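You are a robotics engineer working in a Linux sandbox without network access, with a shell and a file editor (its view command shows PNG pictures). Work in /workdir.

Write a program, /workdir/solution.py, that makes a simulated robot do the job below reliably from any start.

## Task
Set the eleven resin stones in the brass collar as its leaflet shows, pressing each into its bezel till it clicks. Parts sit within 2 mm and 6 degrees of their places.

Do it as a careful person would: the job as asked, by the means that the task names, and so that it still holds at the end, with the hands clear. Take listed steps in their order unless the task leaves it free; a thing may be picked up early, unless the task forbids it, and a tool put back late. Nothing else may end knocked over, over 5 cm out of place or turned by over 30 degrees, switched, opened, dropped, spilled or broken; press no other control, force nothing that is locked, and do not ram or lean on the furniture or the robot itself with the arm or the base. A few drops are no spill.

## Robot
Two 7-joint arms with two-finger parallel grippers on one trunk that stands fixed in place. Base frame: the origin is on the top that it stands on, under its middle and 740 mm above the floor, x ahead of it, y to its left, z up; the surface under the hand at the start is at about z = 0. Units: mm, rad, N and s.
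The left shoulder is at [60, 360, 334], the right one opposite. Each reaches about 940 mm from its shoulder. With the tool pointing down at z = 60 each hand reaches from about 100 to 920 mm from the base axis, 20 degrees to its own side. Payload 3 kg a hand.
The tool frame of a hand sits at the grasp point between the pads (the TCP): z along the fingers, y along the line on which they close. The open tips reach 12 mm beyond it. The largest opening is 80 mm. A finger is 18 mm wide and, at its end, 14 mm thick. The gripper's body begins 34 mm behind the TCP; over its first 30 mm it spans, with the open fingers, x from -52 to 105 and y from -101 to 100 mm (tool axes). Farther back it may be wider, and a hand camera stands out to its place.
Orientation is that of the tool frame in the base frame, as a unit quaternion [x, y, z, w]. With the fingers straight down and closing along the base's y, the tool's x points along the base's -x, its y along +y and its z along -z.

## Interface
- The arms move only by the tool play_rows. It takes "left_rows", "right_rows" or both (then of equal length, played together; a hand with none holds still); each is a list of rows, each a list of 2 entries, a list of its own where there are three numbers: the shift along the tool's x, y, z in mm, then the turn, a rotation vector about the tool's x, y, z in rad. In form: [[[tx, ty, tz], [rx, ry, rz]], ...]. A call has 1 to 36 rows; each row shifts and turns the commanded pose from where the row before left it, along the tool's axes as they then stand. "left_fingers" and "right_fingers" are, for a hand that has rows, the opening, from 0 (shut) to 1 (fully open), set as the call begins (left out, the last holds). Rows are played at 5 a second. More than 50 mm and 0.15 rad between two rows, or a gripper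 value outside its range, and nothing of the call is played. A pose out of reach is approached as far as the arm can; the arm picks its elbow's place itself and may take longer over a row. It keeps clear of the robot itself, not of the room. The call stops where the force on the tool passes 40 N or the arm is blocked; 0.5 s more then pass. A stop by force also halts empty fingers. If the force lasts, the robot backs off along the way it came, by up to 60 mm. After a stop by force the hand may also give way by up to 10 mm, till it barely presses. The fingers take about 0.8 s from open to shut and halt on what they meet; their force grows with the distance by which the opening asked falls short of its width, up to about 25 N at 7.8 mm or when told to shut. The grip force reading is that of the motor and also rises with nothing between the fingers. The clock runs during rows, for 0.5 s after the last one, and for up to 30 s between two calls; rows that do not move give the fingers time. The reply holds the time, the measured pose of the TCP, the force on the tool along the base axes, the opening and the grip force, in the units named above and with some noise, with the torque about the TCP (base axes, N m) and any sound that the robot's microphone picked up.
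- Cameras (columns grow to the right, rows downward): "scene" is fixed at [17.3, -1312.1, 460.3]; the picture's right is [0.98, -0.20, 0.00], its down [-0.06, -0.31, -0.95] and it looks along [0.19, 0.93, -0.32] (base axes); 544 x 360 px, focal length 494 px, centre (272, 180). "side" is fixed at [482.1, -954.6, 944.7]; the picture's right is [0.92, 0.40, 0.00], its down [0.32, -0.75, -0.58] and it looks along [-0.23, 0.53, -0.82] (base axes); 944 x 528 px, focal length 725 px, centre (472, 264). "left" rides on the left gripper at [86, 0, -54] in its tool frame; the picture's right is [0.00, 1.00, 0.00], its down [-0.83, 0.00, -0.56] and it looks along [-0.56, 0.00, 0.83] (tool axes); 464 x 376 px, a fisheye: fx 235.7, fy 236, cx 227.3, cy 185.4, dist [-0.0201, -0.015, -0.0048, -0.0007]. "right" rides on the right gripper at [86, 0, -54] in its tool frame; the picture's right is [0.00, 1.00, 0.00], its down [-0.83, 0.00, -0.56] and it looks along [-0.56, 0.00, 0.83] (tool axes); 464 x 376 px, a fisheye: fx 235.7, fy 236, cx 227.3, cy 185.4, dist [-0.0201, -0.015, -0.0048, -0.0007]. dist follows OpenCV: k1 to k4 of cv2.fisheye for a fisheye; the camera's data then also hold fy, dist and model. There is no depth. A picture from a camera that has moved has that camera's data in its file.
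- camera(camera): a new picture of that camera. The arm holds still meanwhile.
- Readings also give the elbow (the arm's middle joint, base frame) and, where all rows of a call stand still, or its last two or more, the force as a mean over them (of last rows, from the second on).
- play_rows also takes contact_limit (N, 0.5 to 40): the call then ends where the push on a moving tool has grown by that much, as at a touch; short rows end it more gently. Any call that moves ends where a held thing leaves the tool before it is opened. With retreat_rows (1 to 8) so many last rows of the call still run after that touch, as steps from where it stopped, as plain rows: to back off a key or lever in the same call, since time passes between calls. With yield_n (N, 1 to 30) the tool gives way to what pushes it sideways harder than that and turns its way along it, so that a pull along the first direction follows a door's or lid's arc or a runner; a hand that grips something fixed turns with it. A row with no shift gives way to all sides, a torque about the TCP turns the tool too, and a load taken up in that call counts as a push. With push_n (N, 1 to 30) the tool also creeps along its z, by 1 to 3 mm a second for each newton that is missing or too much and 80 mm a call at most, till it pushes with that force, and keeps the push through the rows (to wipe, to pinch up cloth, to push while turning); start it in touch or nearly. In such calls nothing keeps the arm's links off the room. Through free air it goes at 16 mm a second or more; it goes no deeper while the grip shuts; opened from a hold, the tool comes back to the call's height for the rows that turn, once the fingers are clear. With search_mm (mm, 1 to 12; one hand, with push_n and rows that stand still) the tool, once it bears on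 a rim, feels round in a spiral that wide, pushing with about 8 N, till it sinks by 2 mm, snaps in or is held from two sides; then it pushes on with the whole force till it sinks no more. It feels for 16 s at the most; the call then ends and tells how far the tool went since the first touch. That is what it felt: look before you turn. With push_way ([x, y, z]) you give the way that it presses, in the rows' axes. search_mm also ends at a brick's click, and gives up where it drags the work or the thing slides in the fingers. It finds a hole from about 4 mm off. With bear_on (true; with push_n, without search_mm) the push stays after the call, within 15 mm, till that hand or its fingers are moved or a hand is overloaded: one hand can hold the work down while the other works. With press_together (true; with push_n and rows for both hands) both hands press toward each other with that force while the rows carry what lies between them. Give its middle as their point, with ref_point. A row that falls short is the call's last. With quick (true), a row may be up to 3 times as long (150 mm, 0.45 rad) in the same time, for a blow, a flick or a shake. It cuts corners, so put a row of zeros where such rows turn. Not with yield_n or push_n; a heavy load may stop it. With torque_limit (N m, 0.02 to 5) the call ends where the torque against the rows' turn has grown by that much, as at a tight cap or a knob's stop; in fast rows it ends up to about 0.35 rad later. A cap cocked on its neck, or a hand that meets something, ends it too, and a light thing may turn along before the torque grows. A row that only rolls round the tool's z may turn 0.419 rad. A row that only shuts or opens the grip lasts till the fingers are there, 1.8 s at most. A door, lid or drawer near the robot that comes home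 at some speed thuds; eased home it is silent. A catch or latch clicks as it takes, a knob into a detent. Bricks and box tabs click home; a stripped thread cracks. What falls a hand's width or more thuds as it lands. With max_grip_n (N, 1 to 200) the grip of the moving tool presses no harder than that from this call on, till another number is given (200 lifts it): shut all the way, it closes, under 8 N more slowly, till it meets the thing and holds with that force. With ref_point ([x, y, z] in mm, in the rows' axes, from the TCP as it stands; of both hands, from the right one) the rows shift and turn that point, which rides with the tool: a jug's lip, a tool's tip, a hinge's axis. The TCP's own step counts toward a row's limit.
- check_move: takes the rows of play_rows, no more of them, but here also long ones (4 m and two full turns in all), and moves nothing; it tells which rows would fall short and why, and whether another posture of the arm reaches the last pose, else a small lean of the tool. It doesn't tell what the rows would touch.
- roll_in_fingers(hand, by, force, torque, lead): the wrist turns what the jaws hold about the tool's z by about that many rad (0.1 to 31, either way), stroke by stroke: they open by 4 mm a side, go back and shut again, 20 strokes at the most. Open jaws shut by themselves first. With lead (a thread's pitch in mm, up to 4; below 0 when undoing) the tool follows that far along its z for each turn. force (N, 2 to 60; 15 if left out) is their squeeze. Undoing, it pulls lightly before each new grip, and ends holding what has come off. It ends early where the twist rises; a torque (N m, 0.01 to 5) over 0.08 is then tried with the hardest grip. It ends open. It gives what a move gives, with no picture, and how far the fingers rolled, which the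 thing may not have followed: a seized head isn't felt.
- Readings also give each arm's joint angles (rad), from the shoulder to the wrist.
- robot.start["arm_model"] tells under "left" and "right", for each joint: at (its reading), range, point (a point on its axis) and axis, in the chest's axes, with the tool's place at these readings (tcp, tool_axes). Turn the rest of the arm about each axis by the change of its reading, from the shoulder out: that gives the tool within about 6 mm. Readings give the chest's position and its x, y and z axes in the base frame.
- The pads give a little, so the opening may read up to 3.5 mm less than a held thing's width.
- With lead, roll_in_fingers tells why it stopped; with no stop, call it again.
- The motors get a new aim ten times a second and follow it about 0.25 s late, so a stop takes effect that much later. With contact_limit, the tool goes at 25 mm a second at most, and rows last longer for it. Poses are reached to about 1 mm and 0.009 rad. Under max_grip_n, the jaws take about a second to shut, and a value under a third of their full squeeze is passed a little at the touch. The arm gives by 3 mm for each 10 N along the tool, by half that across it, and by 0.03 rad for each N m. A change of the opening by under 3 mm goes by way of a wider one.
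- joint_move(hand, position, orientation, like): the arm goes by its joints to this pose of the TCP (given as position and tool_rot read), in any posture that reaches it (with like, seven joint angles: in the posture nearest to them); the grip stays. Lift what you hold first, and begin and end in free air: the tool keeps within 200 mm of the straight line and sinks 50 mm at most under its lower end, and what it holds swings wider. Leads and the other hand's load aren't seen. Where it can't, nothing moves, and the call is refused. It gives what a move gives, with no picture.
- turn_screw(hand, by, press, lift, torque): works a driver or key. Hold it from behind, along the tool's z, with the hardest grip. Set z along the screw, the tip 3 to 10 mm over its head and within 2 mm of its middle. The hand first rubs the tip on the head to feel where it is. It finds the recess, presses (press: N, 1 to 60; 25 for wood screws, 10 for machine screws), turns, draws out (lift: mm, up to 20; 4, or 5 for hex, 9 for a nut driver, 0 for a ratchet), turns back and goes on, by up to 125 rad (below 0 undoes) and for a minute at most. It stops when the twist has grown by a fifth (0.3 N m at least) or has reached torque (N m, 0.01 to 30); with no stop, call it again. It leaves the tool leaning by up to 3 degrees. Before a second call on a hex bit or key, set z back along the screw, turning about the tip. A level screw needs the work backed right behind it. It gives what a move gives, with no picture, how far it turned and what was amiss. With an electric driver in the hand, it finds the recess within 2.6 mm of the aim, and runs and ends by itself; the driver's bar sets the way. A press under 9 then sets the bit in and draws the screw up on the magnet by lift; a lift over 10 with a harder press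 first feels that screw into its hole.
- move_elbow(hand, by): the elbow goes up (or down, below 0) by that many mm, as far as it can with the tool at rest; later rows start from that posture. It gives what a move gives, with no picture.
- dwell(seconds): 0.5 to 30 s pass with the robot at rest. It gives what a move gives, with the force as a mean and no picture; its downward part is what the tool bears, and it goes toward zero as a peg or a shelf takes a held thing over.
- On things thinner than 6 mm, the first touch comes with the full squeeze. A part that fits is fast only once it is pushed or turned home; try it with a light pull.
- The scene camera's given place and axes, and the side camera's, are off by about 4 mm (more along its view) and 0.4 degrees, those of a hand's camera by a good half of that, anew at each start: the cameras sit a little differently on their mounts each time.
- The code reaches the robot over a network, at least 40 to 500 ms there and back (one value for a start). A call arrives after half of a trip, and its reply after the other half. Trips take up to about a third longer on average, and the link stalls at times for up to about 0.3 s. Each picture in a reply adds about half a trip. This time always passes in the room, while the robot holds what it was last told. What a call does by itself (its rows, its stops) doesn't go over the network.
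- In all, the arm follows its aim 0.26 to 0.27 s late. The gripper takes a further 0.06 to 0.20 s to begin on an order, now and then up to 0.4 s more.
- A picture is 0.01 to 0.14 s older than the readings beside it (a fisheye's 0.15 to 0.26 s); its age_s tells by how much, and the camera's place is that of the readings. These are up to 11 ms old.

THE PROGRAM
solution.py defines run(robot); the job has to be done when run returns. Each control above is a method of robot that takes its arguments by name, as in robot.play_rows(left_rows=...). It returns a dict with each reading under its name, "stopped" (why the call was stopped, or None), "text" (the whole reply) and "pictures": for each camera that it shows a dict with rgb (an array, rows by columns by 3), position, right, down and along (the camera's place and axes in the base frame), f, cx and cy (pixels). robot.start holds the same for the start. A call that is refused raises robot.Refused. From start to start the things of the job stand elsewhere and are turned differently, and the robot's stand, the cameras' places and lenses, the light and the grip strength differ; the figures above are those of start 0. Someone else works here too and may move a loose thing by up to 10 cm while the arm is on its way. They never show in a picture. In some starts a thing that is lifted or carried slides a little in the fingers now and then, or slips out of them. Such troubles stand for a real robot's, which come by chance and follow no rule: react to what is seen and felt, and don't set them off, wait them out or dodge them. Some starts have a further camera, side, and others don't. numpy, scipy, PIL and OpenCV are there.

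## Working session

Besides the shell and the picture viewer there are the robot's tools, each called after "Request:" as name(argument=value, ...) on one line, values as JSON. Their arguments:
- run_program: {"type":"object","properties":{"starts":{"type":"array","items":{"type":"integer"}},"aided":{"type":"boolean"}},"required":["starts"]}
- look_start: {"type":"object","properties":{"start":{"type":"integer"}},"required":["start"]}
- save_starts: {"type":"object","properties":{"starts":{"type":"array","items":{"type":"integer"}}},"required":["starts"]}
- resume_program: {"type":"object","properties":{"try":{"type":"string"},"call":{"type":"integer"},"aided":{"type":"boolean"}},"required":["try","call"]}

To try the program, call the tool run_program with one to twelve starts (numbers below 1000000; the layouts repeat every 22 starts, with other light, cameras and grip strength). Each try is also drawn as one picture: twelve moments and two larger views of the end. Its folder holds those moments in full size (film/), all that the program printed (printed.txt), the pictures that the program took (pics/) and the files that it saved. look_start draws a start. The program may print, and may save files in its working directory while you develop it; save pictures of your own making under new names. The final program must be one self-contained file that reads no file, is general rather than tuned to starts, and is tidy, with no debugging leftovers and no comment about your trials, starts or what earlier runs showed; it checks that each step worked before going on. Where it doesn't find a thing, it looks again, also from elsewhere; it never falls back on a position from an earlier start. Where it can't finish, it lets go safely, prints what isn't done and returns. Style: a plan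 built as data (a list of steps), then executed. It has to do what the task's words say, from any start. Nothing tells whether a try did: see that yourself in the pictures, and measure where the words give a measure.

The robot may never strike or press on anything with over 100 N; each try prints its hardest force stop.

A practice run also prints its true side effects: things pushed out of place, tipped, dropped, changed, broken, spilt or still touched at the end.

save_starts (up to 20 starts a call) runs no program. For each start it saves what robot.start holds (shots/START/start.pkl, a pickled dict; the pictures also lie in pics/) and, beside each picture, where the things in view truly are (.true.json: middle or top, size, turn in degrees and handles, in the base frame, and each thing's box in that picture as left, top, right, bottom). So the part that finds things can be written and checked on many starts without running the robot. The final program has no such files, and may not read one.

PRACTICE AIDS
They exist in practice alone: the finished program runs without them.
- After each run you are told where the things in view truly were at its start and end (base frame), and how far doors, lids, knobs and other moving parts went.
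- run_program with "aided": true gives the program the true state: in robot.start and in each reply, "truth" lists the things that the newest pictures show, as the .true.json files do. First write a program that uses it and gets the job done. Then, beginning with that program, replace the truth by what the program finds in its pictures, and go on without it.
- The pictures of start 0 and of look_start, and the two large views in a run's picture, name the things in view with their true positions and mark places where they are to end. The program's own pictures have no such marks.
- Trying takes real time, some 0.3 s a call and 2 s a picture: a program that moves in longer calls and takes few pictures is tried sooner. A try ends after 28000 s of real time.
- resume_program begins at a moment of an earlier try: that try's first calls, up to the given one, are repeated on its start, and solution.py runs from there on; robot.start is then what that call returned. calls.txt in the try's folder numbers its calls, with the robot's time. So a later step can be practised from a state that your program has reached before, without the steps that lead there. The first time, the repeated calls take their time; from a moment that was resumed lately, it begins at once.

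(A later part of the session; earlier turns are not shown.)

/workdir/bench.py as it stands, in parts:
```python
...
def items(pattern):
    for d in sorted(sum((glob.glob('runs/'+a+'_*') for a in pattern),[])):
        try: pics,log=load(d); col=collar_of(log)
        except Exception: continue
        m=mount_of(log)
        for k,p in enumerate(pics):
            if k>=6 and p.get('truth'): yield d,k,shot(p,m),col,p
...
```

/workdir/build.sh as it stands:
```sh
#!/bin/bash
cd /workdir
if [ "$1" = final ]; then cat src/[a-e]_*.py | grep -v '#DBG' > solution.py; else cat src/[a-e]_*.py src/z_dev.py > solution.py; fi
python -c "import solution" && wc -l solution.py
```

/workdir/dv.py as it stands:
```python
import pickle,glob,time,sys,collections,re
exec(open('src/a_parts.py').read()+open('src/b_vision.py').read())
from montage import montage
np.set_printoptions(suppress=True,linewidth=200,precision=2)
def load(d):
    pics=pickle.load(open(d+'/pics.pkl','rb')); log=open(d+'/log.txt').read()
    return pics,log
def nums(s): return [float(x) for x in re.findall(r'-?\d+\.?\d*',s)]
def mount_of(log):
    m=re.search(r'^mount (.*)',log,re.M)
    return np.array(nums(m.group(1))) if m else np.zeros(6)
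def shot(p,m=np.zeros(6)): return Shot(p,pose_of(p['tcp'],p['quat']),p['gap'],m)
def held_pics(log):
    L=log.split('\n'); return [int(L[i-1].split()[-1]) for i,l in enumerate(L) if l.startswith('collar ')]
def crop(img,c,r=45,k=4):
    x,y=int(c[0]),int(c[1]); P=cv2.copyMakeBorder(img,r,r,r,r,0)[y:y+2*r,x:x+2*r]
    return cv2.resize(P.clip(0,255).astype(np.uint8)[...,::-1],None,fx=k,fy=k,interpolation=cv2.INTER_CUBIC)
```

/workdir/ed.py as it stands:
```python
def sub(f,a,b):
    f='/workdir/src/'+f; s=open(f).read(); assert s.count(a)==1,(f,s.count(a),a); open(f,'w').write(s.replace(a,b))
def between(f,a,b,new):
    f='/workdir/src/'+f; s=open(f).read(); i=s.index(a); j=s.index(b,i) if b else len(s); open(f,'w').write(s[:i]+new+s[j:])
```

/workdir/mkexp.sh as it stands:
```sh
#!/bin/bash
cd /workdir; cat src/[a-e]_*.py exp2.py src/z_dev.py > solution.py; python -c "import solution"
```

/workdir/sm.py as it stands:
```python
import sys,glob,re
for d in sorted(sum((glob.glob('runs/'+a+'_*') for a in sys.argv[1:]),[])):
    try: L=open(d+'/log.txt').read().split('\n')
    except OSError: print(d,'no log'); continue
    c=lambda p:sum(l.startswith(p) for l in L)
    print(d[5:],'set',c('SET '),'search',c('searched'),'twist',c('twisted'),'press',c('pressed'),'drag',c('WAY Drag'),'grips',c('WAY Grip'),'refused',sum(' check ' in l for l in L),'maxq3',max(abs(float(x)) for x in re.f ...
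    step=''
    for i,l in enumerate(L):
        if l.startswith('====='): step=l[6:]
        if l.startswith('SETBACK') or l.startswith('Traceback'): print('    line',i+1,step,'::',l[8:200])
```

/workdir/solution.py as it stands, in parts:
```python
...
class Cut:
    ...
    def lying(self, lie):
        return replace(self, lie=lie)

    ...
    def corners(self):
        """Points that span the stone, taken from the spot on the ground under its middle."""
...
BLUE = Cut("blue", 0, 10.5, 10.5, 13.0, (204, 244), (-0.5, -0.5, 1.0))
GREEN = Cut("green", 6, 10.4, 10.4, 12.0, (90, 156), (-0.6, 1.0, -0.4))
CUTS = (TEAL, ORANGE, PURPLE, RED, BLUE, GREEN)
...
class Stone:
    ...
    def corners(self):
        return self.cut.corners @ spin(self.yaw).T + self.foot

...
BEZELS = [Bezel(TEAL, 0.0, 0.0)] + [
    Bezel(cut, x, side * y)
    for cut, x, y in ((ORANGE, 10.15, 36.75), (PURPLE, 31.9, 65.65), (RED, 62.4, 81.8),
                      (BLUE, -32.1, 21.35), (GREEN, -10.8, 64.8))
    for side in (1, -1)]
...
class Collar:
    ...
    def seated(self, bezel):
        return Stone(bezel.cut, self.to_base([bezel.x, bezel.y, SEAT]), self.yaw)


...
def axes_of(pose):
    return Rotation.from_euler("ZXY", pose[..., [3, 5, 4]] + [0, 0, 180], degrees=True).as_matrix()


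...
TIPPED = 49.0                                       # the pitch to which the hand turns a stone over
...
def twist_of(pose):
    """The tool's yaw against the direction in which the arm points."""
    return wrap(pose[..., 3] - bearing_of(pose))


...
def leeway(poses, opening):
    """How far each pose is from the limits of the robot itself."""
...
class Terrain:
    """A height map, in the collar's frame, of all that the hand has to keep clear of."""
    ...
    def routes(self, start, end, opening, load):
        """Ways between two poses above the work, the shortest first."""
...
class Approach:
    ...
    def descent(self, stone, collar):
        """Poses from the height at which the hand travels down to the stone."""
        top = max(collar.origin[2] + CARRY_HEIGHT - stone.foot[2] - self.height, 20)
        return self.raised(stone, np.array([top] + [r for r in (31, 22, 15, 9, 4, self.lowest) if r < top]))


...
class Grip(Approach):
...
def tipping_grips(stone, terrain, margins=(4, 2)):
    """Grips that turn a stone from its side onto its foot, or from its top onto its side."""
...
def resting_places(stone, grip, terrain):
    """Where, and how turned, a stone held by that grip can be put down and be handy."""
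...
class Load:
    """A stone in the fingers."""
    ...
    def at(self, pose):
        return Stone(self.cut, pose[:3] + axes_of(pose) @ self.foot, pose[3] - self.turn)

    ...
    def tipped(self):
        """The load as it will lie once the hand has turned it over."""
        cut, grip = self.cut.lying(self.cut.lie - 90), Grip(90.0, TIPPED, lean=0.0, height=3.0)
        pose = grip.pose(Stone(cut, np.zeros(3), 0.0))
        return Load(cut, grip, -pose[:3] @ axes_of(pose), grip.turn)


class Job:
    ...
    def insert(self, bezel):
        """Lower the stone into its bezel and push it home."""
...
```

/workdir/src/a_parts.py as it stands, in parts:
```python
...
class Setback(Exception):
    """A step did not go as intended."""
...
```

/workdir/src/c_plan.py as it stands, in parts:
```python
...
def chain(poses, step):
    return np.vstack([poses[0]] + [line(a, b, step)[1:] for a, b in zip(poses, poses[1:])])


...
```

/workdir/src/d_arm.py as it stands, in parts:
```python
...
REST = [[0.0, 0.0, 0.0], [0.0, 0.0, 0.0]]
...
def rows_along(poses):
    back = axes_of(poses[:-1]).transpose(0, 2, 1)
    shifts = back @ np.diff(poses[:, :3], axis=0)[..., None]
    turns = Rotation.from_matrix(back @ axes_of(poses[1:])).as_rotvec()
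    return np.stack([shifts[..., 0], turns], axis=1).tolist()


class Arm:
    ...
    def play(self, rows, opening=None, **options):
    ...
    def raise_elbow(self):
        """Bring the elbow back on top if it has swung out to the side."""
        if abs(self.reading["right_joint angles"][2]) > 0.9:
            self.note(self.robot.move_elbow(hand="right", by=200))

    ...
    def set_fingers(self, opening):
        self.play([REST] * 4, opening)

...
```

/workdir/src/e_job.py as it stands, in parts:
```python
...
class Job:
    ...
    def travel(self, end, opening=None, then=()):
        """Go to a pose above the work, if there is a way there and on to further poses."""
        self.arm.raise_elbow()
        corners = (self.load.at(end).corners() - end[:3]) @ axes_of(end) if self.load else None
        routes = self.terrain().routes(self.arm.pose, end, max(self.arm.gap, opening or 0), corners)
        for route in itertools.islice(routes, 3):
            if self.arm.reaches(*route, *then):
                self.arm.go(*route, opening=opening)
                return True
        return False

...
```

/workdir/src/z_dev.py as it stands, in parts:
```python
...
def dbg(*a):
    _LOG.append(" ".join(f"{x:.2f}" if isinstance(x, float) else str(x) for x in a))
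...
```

```bash
cd /workdir && python - <<'EOF'
from ed import *
sub('e_job.py','''        self.arm.raise_elbow()
''','''        self.arm.raise_elbow()
        if opening and opening > self.arm.gap + 15:
            self.arm.set_fingers(opening)       # the check of a move counts the fingers as they stand
''')
EOF
python - <<'EOF'
import glob,re,collections,numpy as np
E=collections.defaultdict(list); O=collections.defaultdict(list)
for f in glob.glob('/workdir/runs/02[49]*/log.txt'):
    L=open(f).read().split('\n')
    for i,l in enumerate(L):
        if l.startswith('seated') and 'truth' in l:
            w=l.split(']')[-1].split(); E[l.split()[1]].append((float(w[0]),float(w[1]))); O[l.split()[1]].append(float(L[i+1].split()[-1]))
for k,v in E.items():
    v=np.array(v); print(k,len(v),'yaw err max',abs(v[:,0]).max(),'match min',np.sort(v[:,1])[:4],'off',np.sort(np.abs(O[k]))[-4:])
EOF
cat > exp2.py <<'EOF'


_main = run
def run(robot):
    rng = np.random.default_rng(int(1000 * robot.start["left_position"][0]) + int(10 * robot.start["left_position"][2]))
    bring, dropped = Job.bring, set()
    def dropping(self, bezel):
        if bezel not in dropped and rng.random() < 0.6:
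            dropped.add(bezel)
            go = self.arm.go
            def cut_short(*poses, step=35.0, opening=None):
                self.arm.go = go
                rows = rows_along(chain([self.arm.pose, *poses], step))
                k = int(round(len(rows) * min(1.0, rng.uniform(0.3, 1.2))))
                self.arm.play(rows[:max(k, 1)])
                self.arm.play(rows[k:k + 4] + [REST] * 2, self.arm.gap + 8)
                self.arm.set_fingers(0)
                dbg("DROPPED", bezel, self.arm.pose)
                raise Setback("dropped")
            self.arm.go = cut_short
        bring(self, bezel)
    Job.bring = dropping
    _main(robot)
EOF
./mkexp.sh
```

```text
teal 13 yaw err max 0.91 match min [0.79 0.9  0.96 0.96] off [0.66 1.58 2.03 3.82]
orange 26 yaw err max 1.47 match min [0.48 0.9  0.9  0.9 ] off [0.64 0.76 0.86 3.1 ]
purple 25 yaw err max 1.99 match min [0.98 1.   1.   1.  ] off [2.8  2.98 3.91 9.48]
red 24 yaw err max 0.0 match min [0.98 0.98 1.   1.  ] off [5.46 5.61 6.23 8.  ]
blue 24 yaw err max 0.0 match min [0.94 0.94 0.94 0.94] off [ 4.96  5.21  6.72 10.23]
green 24 yaw err max 1.32 match min [0.85 0.92 0.96 0.96] off [1.09 1.28 1.41 1.62]
```

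Request:
run_program(starts=[49,50,51,52], aided=true)

```text
start 49: the program ran to its end; ended at 1177 s after 829 calls; force stops 0; side effects: none; picture: runs/030_start49/film.png
truly, at the start (base frame, mm): oval teal stone middle [429.0, -580.0, 6.0], turned -32.0 degrees; square orange stone middle [293.0, -195.0, 6.0], turned -72.0 degrees; square orange stone middle [218.0, -504.0, 6.0], turned -154.0 degrees; oval purple stone middle [376.0, -543.0, 6.0], turned -37.0 degrees; oval purple stone middle [161.0, -197.0, 6.0], turned -129.0 degrees; round red stone middle [192.0, -596.0, 6.0], turned -106.0 degrees; round red stone middle [328.0, -229.0, 6.0], turned -98.0 degrees; round blue stone middle [156.0, -248.0, 6.0], turned -98.0 degrees; round blue stone middle [302.0, -605.0, 6.0], turned -117.0 degrees; six-sided green stone middle [407.0, -187.0, 6.0], turned -53.0 degrees; six-sided green stone middle [368.0, -246.0, 6.0], turned -26.0 degrees; loom leaflet middle [614.0, 205.0, 133.0], turned -90.0 degrees; blue thread spool middle [475.0, 90.0, 18.0], turned -90.0 degrees; red bead pot middle [475.0, 147.0, 16.0], turned -90.0 degrees; collar leaflet middle [597.0, -374.0, 133.0], turned -87.0 degrees; warp roller middle [373.0, 10.0, 12.0], turned -90.0 degrees
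truly, at the end (base frame, mm): oval teal stone middle [301.0, -389.0, 30.0], turned 89.0 degrees; square orange stone middle [311.0, -353.0, 29.0], turned -90.0 degrees; square orange stone middle [311.0, -426.0, 29.0], turned 0.0 degrees; oval purple stone middle [332.0, -455.0, 30.0], turned 90.0 degrees; oval purple stone middle [334.0, -324.0, 30.0], turned -90.0 degrees; round red stone middle [362.0, -472.0, 30.0], turned -83.0 degrees; round red stone middle [364.0, -308.0, 30.0], turned -139.0 degrees; round blue stone middle [269.0, -368.0, 30.0], turned -135.0 degrees; round blue stone middle [269.0, -410.0, 30.0], turned -84.0 degrees; six-sided green stone middle [289.0, -454.0, 29.0], turned -31.0 degrees; six-sided green stone middle [291.0, -324.0, 29.0], turned -151.0 degrees; brass collar middle [358.0, -390.0, 23.0], turned -91.0 degrees; collar leaflet middle [597.0, -374.0, 133.0], turned -87.0 degrees; loom leaflet middle [614.0, 205.0, 133.0], turned -90.0 degrees; comb bar middle [365.0, -50.0, 10.0], turned -90.0 degrees; white bead pot middle [475.0, 263.0, 16.0], turned -90.0 degrees
lay out the blue stones: no two pictures of the blue stone agree
set the right orange stone: dropped
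set the right purple stone: dropped
set the left blue stone: dropped
set the right blue stone: dropped
set the left green stone: dropped
All eleven stones are set.

start 50: the program ran to its end; ended at 1308 s after 953 calls; force stops 0; side effects: none; picture: runs/030_start50/film.png
truly, at the start (base frame, mm): oval teal stone middle [362.0, -638.0, 6.0], turned -40.0 degrees; square orange stone middle [147.0, -230.0, 6.0], turned -84.0 degrees; square orange stone middle [309.0, -591.0, 6.0], turned -143.0 degrees; oval purple stone middle [334.0, -541.0, 6.0], turned -53.0 degrees; oval purple stone middle [248.0, -216.0, 6.0], turned -170.0 degrees; round red stone middle [205.0, -519.0, 6.0], turned -114.0 degrees; round red stone middle [402.0, -192.0, 6.0], turned -74.0 degrees; round blue stone middle [180.0, -349.0, 6.0], turned -100.0 degrees; round blue stone middle [179.0, -578.0, 6.0], turned -110.0 degrees; six-sided green stone middle [354.0, -236.0, 6.0], turned -63.0 degrees; six-sided green stone middle [290.0, -163.0, 6.0], turned -51.0 degrees; vial stopper middle [95.0, -814.0, 9.0], turned 90.0 degrees; orange bead vial middle [170.0, -785.0, 23.0], turned -90.0 degrees; green bead vial middle [170.0, -845.0, 23.0], turned -90.0 degrees; vial stopper middle [95.0, -870.0, 9.0], turned 90.0 degrees; teal bead vial middle [230.0, -785.0, 23.0], turned -90.0 degrees
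truly, at the end (base frame, mm): oval teal stone middle [301.0, -392.0, 30.0], turned -90.0 degrees; square orange stone middle [310.0, -355.0, 29.0], turned -179.0 degrees; square orange stone middle [311.0, -428.0, 29.0], turned 91.0 degrees; oval purple stone middle [333.0, -457.0, 30.0], turned 90.0 degrees; oval purple stone middle [332.0, -326.0, 30.0], turned 92.0 degrees; round red stone middle [364.0, -473.0, 30.0], turned -59.0 degrees; round red stone middle [362.0, -309.0, 30.0], turned 37.0 degrees; round blue stone middle [269.0, -413.0, 30.0], turned 99.0 degrees; round blue stone middle [268.0, -371.0, 30.0], turned 74.0 degrees; six-sided green stone middle [289.0, -327.0, 29.0], turned -149.0 degrees; six-sided green stone middle [291.0, -457.0, 29.0], turned -89.0 degrees; brass collar middle [357.0, -391.0, 23.0], turned -89.0 degrees; collar leaflet middle [591.0, -424.0, 133.0], turned -92.0 degrees; loom leaflet middle [614.0, 205.0, 133.0], turned -90.0 degrees; comb bar middle [365.0, -50.0, 10.0], turned -90.0 degrees; white bead pot middle [475.0, 263.0, 16.0], turned -90.0 degrees
set the middle teal stone: dropped
set the right orange stone: dropped
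set the left purple stone: dropped
set the right purple stone: dropped
set the left red stone: dropped
set the right red stone: dropped
set the left blue stone: dropped
set the left blue stone: there is no place for the blue stone
All eleven stones are set.

start 51: the program ran to its end; ended at 1138 s after 780 calls; force stops 0; side effects: none; picture: runs/030_start51/film.png
truly, at the start (base frame, mm): oval teal stone middle [415.0, -643.0, 6.0], turned -43.0 degrees; square orange stone middle [135.0, -258.0, 6.0], turned -39.0 degrees; square orange stone middle [173.0, -549.0, 6.0], turned -137.0 degrees; oval purple stone middle [362.0, -595.0, 6.0], turned -31.0 degrees; oval purple stone middle [200.0, -201.0, 6.0], turned -148.0 degrees; round red stone middle [254.0, -524.0, 6.0], turned -120.0 degrees; round red stone middle [242.0, -205.0, 6.0], turned -126.0 degrees; round blue stone middle [216.0, -257.0, 6.0], turned -80.0 degrees; round blue stone middle [215.0, -602.0, 6.0], turned -126.0 degrees; six-sided green stone middle [371.0, -210.0, 6.0], turned -92.0 degrees; six-sided green stone middle [423.0, -211.0, 6.0], turned -17.0 degrees; blue thread spool middle [475.0, 90.0, 18.0], turned -90.0 degrees; warp roller middle [373.0, 10.0, 12.0], turned -90.0 degrees; loom leaflet middle [614.0, 205.0, 133.0], turned -90.0 degrees; comb bar middle [365.0, -50.0, 10.0], turned -90.0 degrees; red bead pot middle [475.0, 147.0, 16.0], turned -90.0 degrees
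truly, at the end (base frame, mm): oval teal stone middle [301.0, -389.0, 30.0], turned -91.0 degrees; square orange stone middle [312.0, -352.0, 29.0], turned 0.0 degrees; square orange stone middle [311.0, -425.0, 29.0], turned 91.0 degrees; oval purple stone middle [333.0, -454.0, 30.0], turned 90.0 degrees; oval purple stone middle [334.0, -323.0, 30.0], turned 89.0 degrees; round red stone middle [363.0, -471.0, 30.0], turned -109.0 degrees; round red stone middle [364.0, -307.0, 30.0], turned 179.0 degrees; round blue stone middle [269.0, -367.0, 30.0], turned -26.0 degrees; round blue stone middle [269.0, -410.0, 30.0], turned -77.0 degrees; six-sided green stone middle [291.0, -324.0, 29.0], turned -150.0 degrees; six-sided green stone middle [290.0, -453.0, 29.0], turned 29.0 degrees; brass collar middle [358.0, -389.0, 23.0], turned -90.0 degrees; collar leaflet middle [599.0, -368.0, 133.0], turned -92.0 degrees; loom leaflet middle [614.0, 205.0, 133.0], turned -90.0 degrees; comb bar middle [365.0, -50.0, 10.0], turned -90.0 degrees; white bead pot middle [475.0, 263.0, 16.0], turned -90.0 degrees
set the right orange stone: dropped
set the left purple stone: stopped in row 30 (right hand): the arm was blocked (arm near the robot's body); the commanded pose is now the measured one
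set the left purple stone: dropped
set the left red stone: dropped
set the right red stone: dropped
set the left blue stone: dropped
set the right green stone: dropped
set the right green stone: the green stone slipped out of the fingers
All eleven stones are set.

start 52: the program ran to its end; ended at 699 s after 316 calls; force stops 0; side effects: none; picture: runs/030_start52/film.png
truly, at the start (base frame, mm): oval teal stone middle [277.0, -625.0, 6.0], turned -56.0 degrees; square orange stone middle [148.0, -276.0, 6.0], turned -76.0 degrees; square orange stone middle [310.0, -580.0, 6.0], turned -109.0 degrees; oval purple stone middle [278.0, -538.0, 6.0], turned -12.0 degrees; oval purple stone middle [364.0, -245.0, 6.0], turned -114.0 degrees; round red stone middle [214.0, -462.0, 6.0], turned -93.0 degrees; round red stone middle [321.0, -235.0, 6.0], turned -106.0 degrees; round blue stone middle [185.0, -333.0, 6.0], turned -86.0 degrees; round blue stone middle [186.0, -575.0, 6.0], turned -80.0 degrees; six-sided green stone middle [394.0, -180.0, 6.0], turned -42.0 degrees; six-sided green stone middle [180.0, -193.0, 6.0], turned -52.0 degrees; brass collar middle [358.0, -390.0, 23.0], turned -90.0 degrees; blue thread spool middle [475.0, 90.0, 18.0], turned -90.0 degrees; comb bar middle [365.0, -50.0, 10.0], turned -90.0 degrees; warp roller middle [373.0, 10.0, 12.0], turned -90.0 degrees; loom leaflet middle [614.0, 205.0, 133.0], turned -90.0 degrees
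truly, at the end (base frame, mm): oval teal stone middle [301.0, -391.0, 30.0], turned -90.0 degrees; square orange stone middle [338.0, -344.0, 30.0], turned 35.0 degrees; square orange stone middle [310.0, -580.0, 6.0], turned -109.0 degrees; oval purple stone middle [278.0, -538.0, 6.0], turned -12.0 degrees; oval purple stone middle [355.0, -231.0, 6.0], turned -114.0 degrees; round red stone middle [214.0, -462.0, 6.0], turned -93.0 degrees; round red stone middle [321.0, -235.0, 6.0], turned -106.0 degrees; round blue stone middle [342.0, -149.0, 6.0], turned 162.0 degrees; round blue stone middle [186.0, -575.0, 6.0], turned -80.0 degrees; six-sided green stone middle [394.0, -180.0, 6.0], turned -42.0 degrees; six-sided green stone middle [180.0, -193.0, 6.0], turned -52.0 degrees; brass collar middle [358.0, -391.0, 23.0], turned -90.0 degrees; collar leaflet middle [589.0, -404.0, 133.0], turned -88.0 degrees; loom leaflet middle [614.0, 205.0, 133.0], turned -90.0 degrees; comb bar middle [365.0, -50.0, 10.0], turned -90.0 degrees; white bead pot middle [475.0, 263.0, 16.0], turned -90.0 degrees
set the left orange stone: dropped
set the left orange stone: the orange stone lies out of the hand's reach
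set the left orange stone: the orange stone lies out of the hand's reach
set the left orange stone: the orange stone lies out of the hand's reach
set the left orange stone: the orange stone lies out of the hand's reach
set the left orange stone: the orange stone lies out of the hand's reach
set the left orange stone: the orange stone lies out of the hand's reach
Not done: set the left orange stone; set the right orange stone; set the left purple stone; set the right purple stone; set the left red stone; set the right red stone; set the left blue stone; set the right blue stone; set the left green stone; set the right green stone; make sure of the middle teal stone; make sure of the left orange stone; make sure of the right orange stone; make sure of the left purple stone; make sure of the right purple stone; make sure of the left red stone; make sure of the right red stone; make sure of the left blue stone; make sure of the right blue stone; make sure of the left green stone; make sure of the right green stone; check the collar
```

```bash
cd /workdir && python sm.py 030 | grep -v ":: dropped" | cut -c1-190
```

```text
030_start49 set 11 search 5 twist 0 press 12 drag 1 grips 23 refused 1 maxq3 0.5 real time 756
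    line 128 lay out the blue stones 0 :: no two pictures of the blue stone agree
030_start50 set 11 search 5 twist 0 press 12 drag 1 grips 30 refused 1 maxq3 1.2 real time 881
    line 832 set the left blue stone 1 :: there is no place for the blue stone
030_start51 set 11 search 7 twist 0 press 11 drag 2 grips 23 refused 1 maxq3 0.7 real time 736
    line 295 set the left purple stone 0 :: stopped in row 30 (right hand): the arm was blocked (arm near the robot's body); the commanded pose is now the measured one
    line 842 set the right green stone 1 :: the green stone slipped out of the fingers
030_start52 set 1 search 0 twist 0 press 0 drag 3 grips 4 refused 0 maxq3 0.5 real time 558
    line 259 set the left orange stone 1 :: the orange stone lies out of the hand's reach
    line 279 set the left orange stone 2 :: the orange stone lies out of the hand's reach
    line 299 set the left orange stone 3 :: the orange stone lies out of the hand's reach
    line 319 set the left orange stone 4 :: the orange stone lies out of the hand's reach
    line 339 set the left orange stone 5 :: the orange stone lies out of the hand's reach
    line 359 set the left orange stone 6 :: the orange stone lies out of the hand's reach
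```

```bash
cd /workdir && sed -n '238,260p' runs/030_start52/log.txt | grep -v "rows=1 " | cut -c1-200; echo; sed -n '285,297p' runs/030_start51/log.txt | grep -v "rows=1 \|picture" | cut -c1-200; echo; sed -n '100,128p' runs/030_start49/log.txt | grep -v "rows=1 \|picture" | cut -c1-200; echo; sed -n '800,836p' runs/030_start50/log.txt | grep -v "rows=1 \|picture" | cut -c1-200
```

```text
DROPPED left orange [ 309.4 -356.    65.3   -0.1   25.1   -0.1]
SETBACK dropped
  #200 rows=4 fingers=0.05 t398 [ 309.4 -356.    65.3   -0.1   25.1   -0.1] F[ 0.  -0.  -0.1] g4.1 q3 0.0 
  #202 rows=11 t401 [ 368.1 -561.5  207.    -0.1   25.1   -0.1] F[-0.2 -0.5  0.4] g4.1 q3 -0.2 
  #204 picture 30
saw ['or[ 310.4 -581.4]71/1.00', 'pu[ 278.3 -540.3]80/1.00', 're[ 213.9 -464. ]1/1.00', 'bl[ 186.3 -576.6]5/1.00'] of 10
  #206 rows=8 t407 [ 352.5 -390.9  206.2    0.2   24.8    0. ] F[-0.2  0.7  0.1] g4.1 q3 -0.0 
  #208 picture 31
saw ['or[ 339.3 -344.9]34/1.00', 'pu[ 278.1 -540.5]79/1.00', 're[ 321.1 -237.2]-5/1.00', 're[ 213.9 -464.1]-1/1.00', 'gr[ 394.  -182.1]49/1.00', 'or[ 310.2 -580.4]72/0.98', 'pu[ 355.1 -233.1]153/0.96'
  #210 rows=8 t412 [ 370.2 -221.3  206.9    0.2   24.8    0. ] F[ 0.1  0.8 -0.1] g4.1 q3 0.2 
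  #212 picture 32
saw ['pu[ 355.3 -232.6]158/1.00', 're[ 321.  -237.3]3/1.00', 'bl[ 342.1 -150.5]-3/1.00', 'gr[ 394.  -182.2]49/1.00', 'or[ 338.8 -350.1]36/0.98', 'gr[ 181.3 -194.8]34/0.92'] of 10
===== set the left orange stone 1
  #214 rows=8 t418 [ 360.  -345.8   89.4    1.9   25.5    0.1] F[ 0.2 -0.6 -0.1] g4.1 q3 0.0 
  #216 picture 33
saw ['or180[ 339.2 -345.9]34/0.98', 're[ 320.4 -238.3]19/0.85', 'pu[ 354.5 -233.8]156/0.73'] of 10
look orange [ 339.2 -345.9   20.2] minus truth [ 1.2 -1.9 -3.8] -0.53 0.98 lie 180 tilt 173
SETBACK the orange stone lies out of the hand's reach
  #217 rows=4 fingers=0.1 t441 [ 360.1 -345.7   89.4    1.9   25.5   -0. ] F[ 0.1 -0.1  0. ] g7.9 q3 0.0 

  #232 rows=3 t375 [ 312.7 -428.2   64.6  -89.9   24.8    0. ] F[0.2 0.2 0.4] g20.5 q3 -0.2 
  #234 rows=5 t377 [ 312.3 -481.1   77.3  -89.4   25.    -0. ] F[ 0.1 -0.4 -0. ] g20.5 q3 -0.3 
collar [ 302.8 -389.3    1.2] -0.05 301.00
seated orange [ 312.8 -426.1   24.2] minus truth [0.8 0.9 1.2] -0.38 1.00
off [-0.1 -0.   0. ] 0.67
SET right orange
===== set the left purple stone 0
  #238 rows=32 fingers=0.3 t385 [ 199.1 -199.2   68.5  113.7   34.5   -0. ] F[-0.3  0.7 -0.5] g24.0 q3 0.6 stopped in row 30 (right hand): the arm was blocked (arm near the robot's body); the commande
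SETBACK stopped in row 30 (right hand): the arm was blocked (arm near the robot's body); the commanded pose is now the measured one
  #239 rows=4 fingers=0.35 t387 [ 199.2 -199.3   68.5  113.6   34.5   -0. ] F[ 0.  -0.2 -0.1] g27.6 q3 0.6 
  #241 rows=25 t393 [ 367.1 -559.   207.1    0.1   25.2    0. ] F[-0.4 -0.3  0.4] g27.6 q3 -0.2 

look purple [ 343.9 -165.2    1.6] minus truth [ 0.9 -1.2  1.6] 1.14 1.00
===== lay out the red stones 0
===== lay out the blue stones 0
  #89 rows=9 t146 [ 175.8 -222.9   66.3   48.9   34.7   -0.1] F[-0.6  0.  -0. ] g28.7 q3 0.4 
saw ['bl[ 156.8 -248.4]6/1.00'] of 11
look blue [ 156.8 -248.4    1.6] minus truth [ 0.8 -0.4  1.6] 0.00 1.00
  #93 rows=5 fingers=0.34 t150 [ 187.5 -211.7   67.3   52.4   44.     0.2] F[-0.   0.2  0.3] g26.5 q3 0.4 
saw ['bl180[ 157.3 -248.1]3/0.96'] of 11
look blue [ 157.3 -248.1    1.6] minus truth [ 1.3 -0.1  1.6] 0.00 0.96 lie 180 tilt 0
  #97 rows=4 fingers=0.34 t153 [ 186.5 -210.    66.1   52.4   44.     0.2] F[-0.2 -0.1  0.1] g26.5 q3 0.4 
saw ['bl[ 156.7 -248.5]-4/1.00'] of 11
look blue [ 156.7 -248.5    1.6] minus truth [ 0.7 -0.5  1.6] 0.00 1.00
  #101 rows=4 fingers=0.34 t157 [ 186.4 -209.9   66.    52.3   44.1   -0.5] F[-0.1 -0.2 -0.2] g26.5 q3 0.4 
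saw ['bl180[ 157.4 -248.1]-1/1.00'] of 11
look blue [ 157.4 -248.1    1.6] minus truth [ 1.4 -0.1  1.6] 0.00 1.00 lie 180 tilt 0
  #105 rows=4 fingers=0.34 t161 [ 187.4 -210.1   66.1   52.4   44.     0.2] F[ 0.2 -0.2 -0.4] g26.5 q3 0.4 
saw ['bl[ 156.7 -248.7]-6/1.00'] of 11
look blue [ 156.7 -248.7    1.6] minus truth [ 0.7 -0.7  1.6] 0.00 1.00

  #668 rows=4 fingers=0.34 t886 [ 283.8 -348.4   66.3    0.3   25.    -0.3] F[ 0.1 -0.1 -0.6] g27.0 q3 0.0 
saw ['bl180[ 273.7 -347.3]9/0.98'] of 4
look blue [ 273.7 -347.3   26.5] minus truth [-1.3 -1.3  3.5] 0.00 0.98 lie 180 tilt 172
WAY Grip(turn=np.float64(30.0), pitch=25, lean=1.0, play=3.0, height=3.0, lowest=0.0)
  #671 rows=2 t889 [ 279.4 -347.9   57.5    0.3   25.     0.2] F[ 0.1  0.6 -0.4] g27.0 q3 0.0 
  #672 rows=9 contact_limit=5 t891 [ 271.7 -347.9   45.1    0.3   25.1   -0.3] F[0.3 0.2 0.2] g27.0 q3 0.0 
  #673 rows=2 t892 [ 272.  -347.1   44.1    0.3   25.     0.2] F[-0.1  0.1  0.5] g27.0 q3 0.0 
  #674 rows=4 fingers=0.0 t894 [ 272.  -347.1   44.     0.3   25.     0.2] F[0.1 0.1 0.1] g19.3 q3 0.0 
  #675 rows=4 t895 [ 272.7 -347.3   49.1    0.3   25.     0.2] F[-0.5 -0.4 -0.6] g19.3 q3 0.0 
  #676 seconds=3 t899 [ 272.7 -347.3   49.1    0.3   25.     0.2] F[ 0. -0.  0.] g19.3 q3 0.0 
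  #677 rows=3 t900 [ 280.8 -347.2   66.5    0.3   25.     0.2] F[-0.1 -0.3  0.5] g19.3 q3 0.0 
  #679 rows=7 t902 [ 298.8 -215.4   66.8   31.1   24.9   -0. ] F[0.1 0.7 0. ] g19.3 q3 0.3 
saw [] of 3
  #682 rows=4 t906 [ 283.5 -223.1   28.5   31.1   25.1    0. ] F[ 0.   0.2 -0.7] g19.3 q3 0.2 
  #683 rows=14 contact_limit=3 t908 [ 280.1 -226.4   20.9   31.7   25.1    0. ] F[-0.6 -0.1 -0.2] g19.3 q3 0.2 stopped in row 9 (right hand): the force on the tool changed by as much as was asked; the
  #684 rows=4 fingers=0.34 t910 [ 280.1 -226.4   20.8   31.7   25.1    0. ] F[-0.1  0.2  0.1] g27.2 q3 0.2 
  #685 rows=6 t912 [ 298.2 -214.4   66.1   31.7   25.1    0. ] F[0.  0.  0.1] g27.2 q3 0.3 
  #687 rows=4 t913 [ 300.2 -215.5   69.5   31.3   25.1    0.1] F[-0.1 -0.2  0.3] g27.2 q3 0.3 
saw ['bl180[ 282.3 -226. ]-8/1.00'] of 4
look blue [ 282.3 -226.     1.2] minus truth [-0.7 -1.   1.2] 0.00 1.00 lie 180 tilt 172
  #691 rows=20 fingers=0.36 t922 [ 278.3 -222.3   66.8  -28.8  -31.8    0. ] F[-0.5 -0.2 -0.3] g29.5 q3 -0.7 
WAY Grip(turn=np.float64(-30.0), pitch=-32, lean=0.0, play=4.0, height=2.0, lowest=0.0)
  #692 rows=2 t923 [ 279.2 -224.3   32.4  -28.9  -32.3   -0.1] F[-0.1 -0.6 -0.1] g29.5 q3 -0.7 
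  #693 rows=8 contact_limit=5 t925 [ 278.4 -224.6   18.2  -28.8  -31.8   -0.1] F[0.6 0.1 0. ] g29.5 q3 -0.7 
  #694 rows=4 fingers=0.0 t927 [ 278.4 -224.7   18.2  -28.8  -31.8   -0.1] F[-0.1 -0.   0.1] g19.1 q3 -0.7 
  #695 rows=6 t929 [ 278.4 -224.5   66.8  -28.8  -31.8   -0.1] F[-1.   0.4 -0.4] g19.1 q3 -0.8 
SETBACK there is no place for the blue stone
  #697 rows=26 t945 [ 282.8 -223.5   66.2   51.8   48.8   -0.1] F[0.1 0.1 0.3] g18.9 q3 -1.0 
saw [] of 3
```

```bash
cd /workdir && python - <<'EOF'
exec(open('dv.py').read())
T=[]
for d,k in (('030_start52',33),('030_start49',17),('030_start49',18),('030_start49',19)):
    pics,log=load('runs/'+d); im=np.ascontiguousarray(pics[k]['rgb'][...,::-1]); T.append(cv2.resize(im,None,fx=1.4,fy=1.4,interpolation=cv2.INTER_CUBIC))
cv2.imwrite('v/a.png',np.vstack([np.hstack(T[:2]),np.hstack(T[2:])]))
EOF
sed -n '100,128p' runs/030_start49/log.txt | grep picture
```

```text
  #91 picture 16
  #95 picture 17
  #99 picture 18
  #103 picture 19
  #107 picture 20
SETBACK no two pictures of the blue stone agree
```

View /workdir/v/a.png

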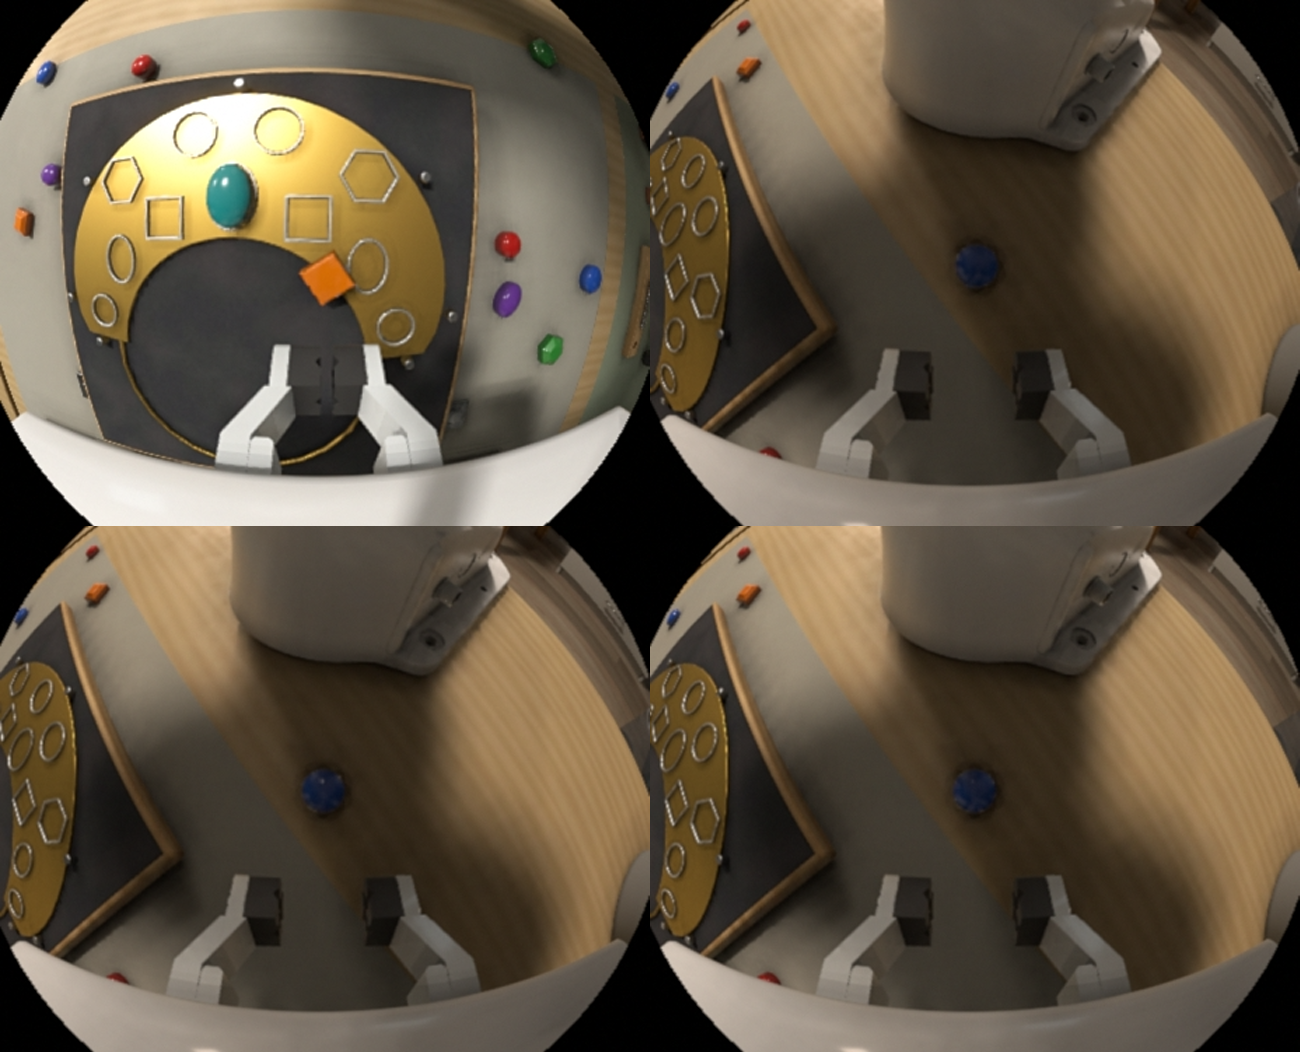

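```bash
cd /workdir && ./build.sh && cat > /tmp/t1.py <<'EOF'
import sys; sys.path.insert(0,'/workdir')
from solution import *
col=Collar(np.array([301.,-391,1.2]),0.0)
T=Terrain(col,[col.seated(b) for b in BEZELS[:7]])
for cut in CUTS:
    c=cut.lying(90); g=Grip(90.0,TIPPED,lean=0.0,height=3.0)
    pl=list(itertools.islice(resting_places(Stone(c,np.array([280.,-225,1.2]),0),g,T),700))
    print(cut.name,len(pl),[sum(any(tipping_grips(p,T,(m,))) for p in pl[::3]) for m in (4,2)])
EOF
OMP_NUM_THREADS=1 python /tmp/t1.py; sed -n '836,900p' runs/030_start50/log.txt | grep "look\|WAY\|====" | cut -c1-150
```

```text
1626 solution.py
teal 143 [25, 27]
orange 143 [25, 27]
purple 143 [25, 27]
red 143 [25, 27]
blue 143 [25, 27]
green 143 [25, 27]
===== set the left blue stone 2
look blue [ 277.  -231.1    1.2] minus truth [-1.  -1.1 -2.8] 179.43 1.00 lie 90 tilt 92
look blue [ 277.  -230.7    1.2] minus truth [-1.  -0.7 -2.8] 178.74 0.98 lie 90 tilt 92
WAY Grip(turn=np.float64(90.0), pitch=25, lean=1.0, play=3.0, height=3.0, lowest=0.0)
look blue [ 299.5 -561.1    1.2] minus truth [-1.5 -3.1 -2.8] -0.24 0.75 lie 90 tilt 92
look blue [ 299.9 -559.5    1.2] minus truth [-1.1 -1.5 -2.8] 178.97 0.88 lie 90 tilt 92
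look blue [ 300.1 -559.5    1.2] minus truth [-0.9 -1.5 -2.8] 178.39 0.85 lie 90 tilt 92
WAY Grip(turn=np.float64(-180.0), pitch=25, lean=1.0, play=3.0, height=3.0, lowest=0.0)
```

```bash
cd /workdir && grep "^calibrated" runs/030_start50/log.txt; grep "^saw" runs/030_start50/log.txt | tail -32 | head -12 | cut -c1-200; cat > /tmp/t1.py <<'EOF'
import sys,time; sys.path.insert(0,'/workdir')
from solution import *
col=Collar(np.array([300.,-393,1.2]),0.5)
T=Terrain(col,[col.seated(b) for b in BEZELS[:7]]+[Stone(GREEN,np.array([354.,-237,1.2]),27),Stone(GREEN,np.array([289.,-164,1.2]),39)])
start=np.array([278.4,-224.5,66.8,-28.8,-31.8,-0.1]); print(leeway(start[None],19))
load=Load(BLUE.lying(180),None,0,0).tipped(); t0=time.time()
pl=(p for p in resting_places(load.at(start),load.grip,T) if any(tipping_grips(p,T,(4,))))
for p in itertools.islice(pl,14):
    end=load.grip.descent(p,col)[0]; corners=(load.at(end).corners()-end[:3])@axes_of(end)
    print(end,twist_of(end),len(list(itertools.islice(T.routes(start,end,19,corners),3))),time.time()-t0)
EOF
OMP_NUM_THREADS=1 python /tmp/t1.py
```

```text
calibrated [ 300.3 -391.     1.2] 0.06 274.80
saw ['re[ 338.2 -557.4]1/1.00', 're[ 205.5 -520.6]96/0.79'] of 6
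saw ['re[ 204.5 -520. ]-4/1.00', 'bl[ 178.  -580.1]-5/0.92'] of 5
saw ['re[ 300.8 -500.4]-2/1.00', 'bl[ 178.2 -579.7]15/1.00'] of 5
saw ['re[ 300.5 -501.1]-5/1.00', 'bl[ 178.7 -578.9]32/1.00', 'gr[ 353.1 -237.3]29/1.00', 'gr[ 288.3 -164.6]5/0.88'] of 5
saw ['bl[ 361.4 -149.2]3/1.00', 'gr[ 352.9 -237.2]27/1.00', 'gr[ 288.5 -164.8]40/1.00'] of 6
saw ['re[ 300.3 -501. ]-3/0.73'] of 5
saw ['bl[ 178.1 -579.6]-3/1.00'] of 4
saw [] of 4
saw ['bl[ 274.2 -347. ]-0/1.00', 'gr[ 353.  -237.2]30/0.98', 'gr[ 288.2 -164.6]38/0.98'] of 4
saw ['bl[ 361.4 -149.3]3/1.00', 'gr[ 353.  -237.3]29/1.00', 'gr[ 288.6 -164.9]40/1.00', 'bl[ 274.7 -347.4]-30/1.00'] of 4
saw ['bl180[ 273.9 -347.5]-1/0.96'] of 4
saw ['bl180[ 273.7 -347.3]9/0.98'] of 4
[5.2]
[ 360.8 -170.5   65.9  -47.1   49.     0. ] -79.3510362052148 3 0.12118148803710938
[ 378.3 -183.2   65.9   88.5   49.     0. ] 59.44274845536225 3 0.3369002342224121
[ 358.2 -183.4   65.9   90.    49.     0. ] 59.414558147877756 3 0.45842766761779785
[ 340.9 -170.6   65.9  -45.3   49.     0. ] -79.31900295819796 3 0.5242710113525391
[ 300.8 -562.    65.9  -99.4   49.     0. ] -59.35444599738685 0 1.081650972366333
[ 299.4 -561.6   65.9 -119.4   49.     0. ] -79.26278226899589 0 1.5180690288543701
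[ 279.3 -561.6   65.9 -121.8   49.     0. ] -79.22547177958546 0 1.9590039253234863
[ 324.7 -560.3   65.9  -37.1   49.     0. ] 0.0 0 2.3355841636657715
[ 323.7 -561.3   65.9  -57.1   49.     0. ] -19.758418091009247 0 2.743007183074951
[ 322.4 -561.8   65.9  -77.1   49.     0. ] -39.54500736031861 0 3.269458532333374
[ 320.9 -561.9   65.9  -97.1   49.     0. ] -59.3849792633643 0 3.8873307704925537
[ 319.6 -561.5   65.9 -117.1   49.     0. ] -79.29779181163252 0 4.338421583175659
[ 344.8 -560.    65.9  -35.1   49.     0. ] 0.0 0 4.665558576583862
[ 343.8 -561.    65.9  -55.1   49.     0. ] -19.769574700261018 0 5.0793397426605225
```

```bash
cd /workdir && grep -c "" runs/030_start51/calls.txt; sed -n '236,240p' runs/030_start51/calls.txt | cut -c1-300; grep -n "robot's body" runs/0[23]*/log.txt | grep -v "check right" | cut -c1-230; sed -n '297,335p' runs/030_start51/log.txt | grep -A8 "=====" | grep -v "rows=1 \|picture" | cut -c1-160
```

```text
780
236 377.7 s camera
237 378.4 s check_move
238 384.9 s play_rows
239 386.6 s play_rows
240 386.9 s check_move
runs/024_start25/log.txt:147:  #123 rows=8 t211 [ 198.6 -394.    35.4   24.3   57.8    0.1] F[ 0.2 -0.4 -1.2] g80.1 q3 0.0 right hand out of reach, approached as far as the arm can: row 7 (row 7: the arm would meet the robot's bod
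runs/024_start25/log.txt:148:  #124 rows=2 t212 [ 198.6 -393.9   35.5   24.3   57.8    0.1] F[0.1 0.6 0.1] g80.1 q3 0.0 right hand out of reach, approached as far as the arm can: row 1 (row 1: the arm would meet the robot's body; 
runs/024_start25/log.txt:149:  #125 rows=2 t213 [ 198.6 -393.9   35.5   24.3   57.8    0.1] F[-0.1 -0.4  0.4] g80.1 q3 0.0 right hand out of reach, approached as far as the arm can: row 1 (row 1: the arm would meet the robot's bod
runs/024_start25/log.txt:150:  #126 rows=2 t214 [ 198.6 -393.9   35.5   24.3   57.8    0.1] F[0.7 0.3 1.1] g80.1 q3 0.0 right hand out of reach, approached as far as the arm can: row 1 (row 1: the arm would meet the robot's body; 
runs/024_start25/log.txt:151:  #127 rows=2 t215 [ 198.6 -393.9   35.5   24.3   57.8    0.1] F[-0.4 -0.4 -0.5] g80.1 q3 0.0 right hand out of reach, approached as far as the arm can: row 1 (row 1: the arm would meet the robot's bod
runs/024_start37/log.txt:134:  #111 rows=6 t183 [ 194.8 -291.9   36.5  -21.8   45.1    0.1] F[-0.3  0.7  0. ] g79.6 q3 0.1 right hand out of reach, approached as far as the arm can: row 5 (row 5: the arm would meet the robot's bod
runs/024_start37/log.txt:135:  #112 rows=2 t184 [ 195.1 -292.    36.7  -21.9   44.9    0.2] F[-0.5 -0.5 -0.3] g79.6 q3 0.1 right hand out of reach, approached as far as the arm can: row 1 (row 1: the arm would meet the robot's bod
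runs/024_start37/log.txt:136:  #113 rows=2 t184 [ 195.1 -292.    36.7  -21.8   45.1    0.1] F[-1.1 -0.5  0.4] g79.6 q3 0.1 right hand out of reach, approached as far as the arm can: row 1 (row 1: the arm would meet the robot's bod
runs/024_start37/log.txt:137:  #114 rows=2 t185 [ 195.1 -292.    36.7  -21.8   45.1    0.1] F[-0.3  0.7 -0.4] g79.6 q3 0.1 right hand out of reach, approached as far as the arm can: row 1 (row 1: the arm would meet the robot's bod
runs/024_start37/log.txt:138:  #115 rows=2 t186 [ 195.1 -292.    36.7  -21.8   45.1    0.1] F[-0.9 -0.4  0.1] g79.6 q3 0.1 right hand out of reach, approached as far as the arm can: row 1 (row 1: the arm would meet the robot's bod
runs/027_start28/log.txt:739:  #673 rows=5 t1033 [ 333.  -226.2   56.8    5.7  -32.2    0.2] F[-0.6  1.  -0.1] g31.6 q3 -1.1 right hand out of reach, approached as far as the arm can: row 4 (row 4: the arm would meet the robot's b
runs/029_start25/log.txt:139:  #123 rows=9 fingers=1.0 t217 [ 210.5 -401.9   66.8   23.8   57.3    2.8] F[-0.8  0.1 -0.3] g80.0 q3 -0.0 stopped in row 9 (right hand): the arm was blocked (arm near the robot's body); the commanded 
runs/029_start25/log.txt:140:SETBACK stopped in row 9 (right hand): the arm was blocked (arm near the robot's body); the commanded pose is now the measured one
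runs/029_start25/log.txt:169:  #148 rows=7 t259 [ 198.6 -392.5   36.    24.    54.9   -0.3] F[0.4 0.  0.1] g80.0 q3 0.0 right hand out of reach, approached as far as the arm can: row 6 (row 6: the arm would meet the robot's body; 
runs/029_start25/log.txt:170:  #149 rows=2 t260 [ 198.7 -392.5   36.    24.    54.9   -0.3] F[-0.4  0.2 -1.1] g80.0 q3 0.0 right hand out of reach, approached as far as the arm can: row 1 (row 1: the arm would meet the robot's bod
runs/029_start25/log.txt:171:  #150 rows=2 t261 [ 198.6 -392.5   36.    24.    55.    -0.3] F[-0.2 -0.1 -0.4] g80.0 q3 0.0 right hand out of reach, approached as far as the arm can: row 1 (row 1: the arm would meet the robot's bod
runs/029_start25/log.txt:172:  #151 rows=2 t262 [ 198.6 -392.5   36.    24.1   54.9   -0.3] F[-0.7  0.1  0.7] g80.0 q3 0.0 right hand out of reach, approached as far as the arm can: row 1 (row 1: the arm would meet the robot's bod
runs/029_start25/log.txt:173:  #152 rows=2 t263 [ 198.6 -392.5   36.    24.    55.    -0.3] F[-0.4 -0.3  1. ] g80.0 q3 0.0 right hand out of reach, approached as far as the arm can: row 1 (row 1: the arm would meet the robot's bod
runs/029_start45/log.txt:158:  #127 rows=6 t210 [ 185.  -282.2   33.6  -14.5   45.2    0.2] F[ 0.  -0.6 -0.9] g79.6 q3 0.1 right hand out of reach, approached as far as the arm can: row 5 (row 5: the arm would meet the robot's bod
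runs/029_start45/log.txt:159:  #128 rows=2 t211 [ 185.1 -282.2   33.8  -14.5   45.2    0.2] F[0.5 0.2 0.2] g79.6 q3 0.1 right hand out of reach, approached as far as the arm can: row 1 (row 1: the arm would meet the robot's body; 
runs/029_start45/log.txt:160:  #129 rows=2 t212 [ 185.1 -282.2   33.8  -14.5   45.2    0.2] F[0.  0.4 0.4] g79.6 q3 0.1 right hand out of reach, approached as far as the arm can: row 1 (row 1: the arm would meet the robot's body; 
runs/029_start45/log.txt:161:  #130 rows=2 t213 [ 185.1 -282.2   33.8  -14.5   45.2    0.2] F[0.4 0.4 0.6] g79.6 q3 0.1 right hand out of reach, approached as far as the arm can: row 1 (row 1: the arm would meet the robot's body; 
runs/029_start45/log.txt:162:  #131 rows=2 t214 [ 185.1 -282.2   33.8  -14.5   45.2    0.2] F[-0.2 -0.6  0.3] g79.6 q3 0.1 right hand out of reach, approached as far as the arm can: row 1 (row 1: the arm would meet the robot's bod
runs/029_start47/log.txt:149:  #130 rows=8 t212 [ 195.6 -395.5   31.6   20.3   57.4    3.4] F[ 0.  -0.8 -1. ] g80.2 q3 -0.0 right hand out of reach, approached as far as the arm can: row 7 (row 7: the arm would meet the robot's bo
runs/029_start47/log.txt:150:  #131 rows=2 t213 [ 194.7 -395.4   31.6   20.4   57.4    3.3] F[-0.2  0.5  0.8] g80.2 q3 -0.0 right hand out of reach, approached as far as the arm can: row 1 (row 1: the arm would meet the robot's bo
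runs/029_start47/log.txt:151:  #132 rows=2 t214 [ 194.7 -395.4   31.6   20.4   57.4    3.3] F[ 1.  -0.1 -0.1] g80.2 q3 -0.0 right hand out of reach, approached as far as the arm can: row 1 (row 1: the arm would meet the robot's bo
runs/029_start47/log.txt:152:  #133 rows=2 t215 [ 194.7 -395.4   31.6   20.4   57.4    3.3] F[-0.9 -0.3  0.3] g80.2 q3 -0.0 right hand out of reach, approached as far as the arm can: row 1 (row 1: the arm would meet the robot's bo
runs/029_start47/log.txt:153:  #134 rows=2 t216 [ 194.7 -395.4   31.6   20.4   57.4    3.3] F[-0.2  0.4  0.6] g80.2 q3 -0.0 right hand out of reach, approached as far as the arm can: row 1 (row 1: the arm would meet the robot's bo
runs/030_start51/log.txt:294:  #238 rows=32 fingers=0.3 t385 [ 199.1 -199.2   68.5  113.7   34.5   -0. ] F[-0.3  0.7 -0.5] g24.0 q3 0.6 stopped in row 30 (right hand): the arm was blocked (arm near the robot's body); the commanded
runs/030_start51/log.txt:295:SETBACK stopped in row 30 (right hand): the arm was blocked (arm near the robot's body); the commanded pose is now the measured one
===== set the left purple stone 1
  #253 rows=20 fingers=0.3 t408 [ 181.7 -170.2   67.1  125.4   34.9   -0.2] F[-0.2  0.1 -0.1] g23.6 q3 0.6 
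saw ['re[ 242.2 -203.8]1/0.98', 'pu[ 201.1 -199.8]121/0.96', 'bl[ 216.1 -256.5]-0/0.96'] of 8
look purple [ 201.1 -199.8    1.2] minus truth [1.1 1.2 1.2] -0.69 0.96
WAY Grip(turn=np.float64(0.0), pitch=35, lean=1.0, play=4.0, height=3.8, lowest=0.0)
  #257 rows=6 t412 [ 176.  -151.9   76.   116.8   25.     0.3] F[-0.2  0.1  0.3] g23.6 q3 0.6 
```

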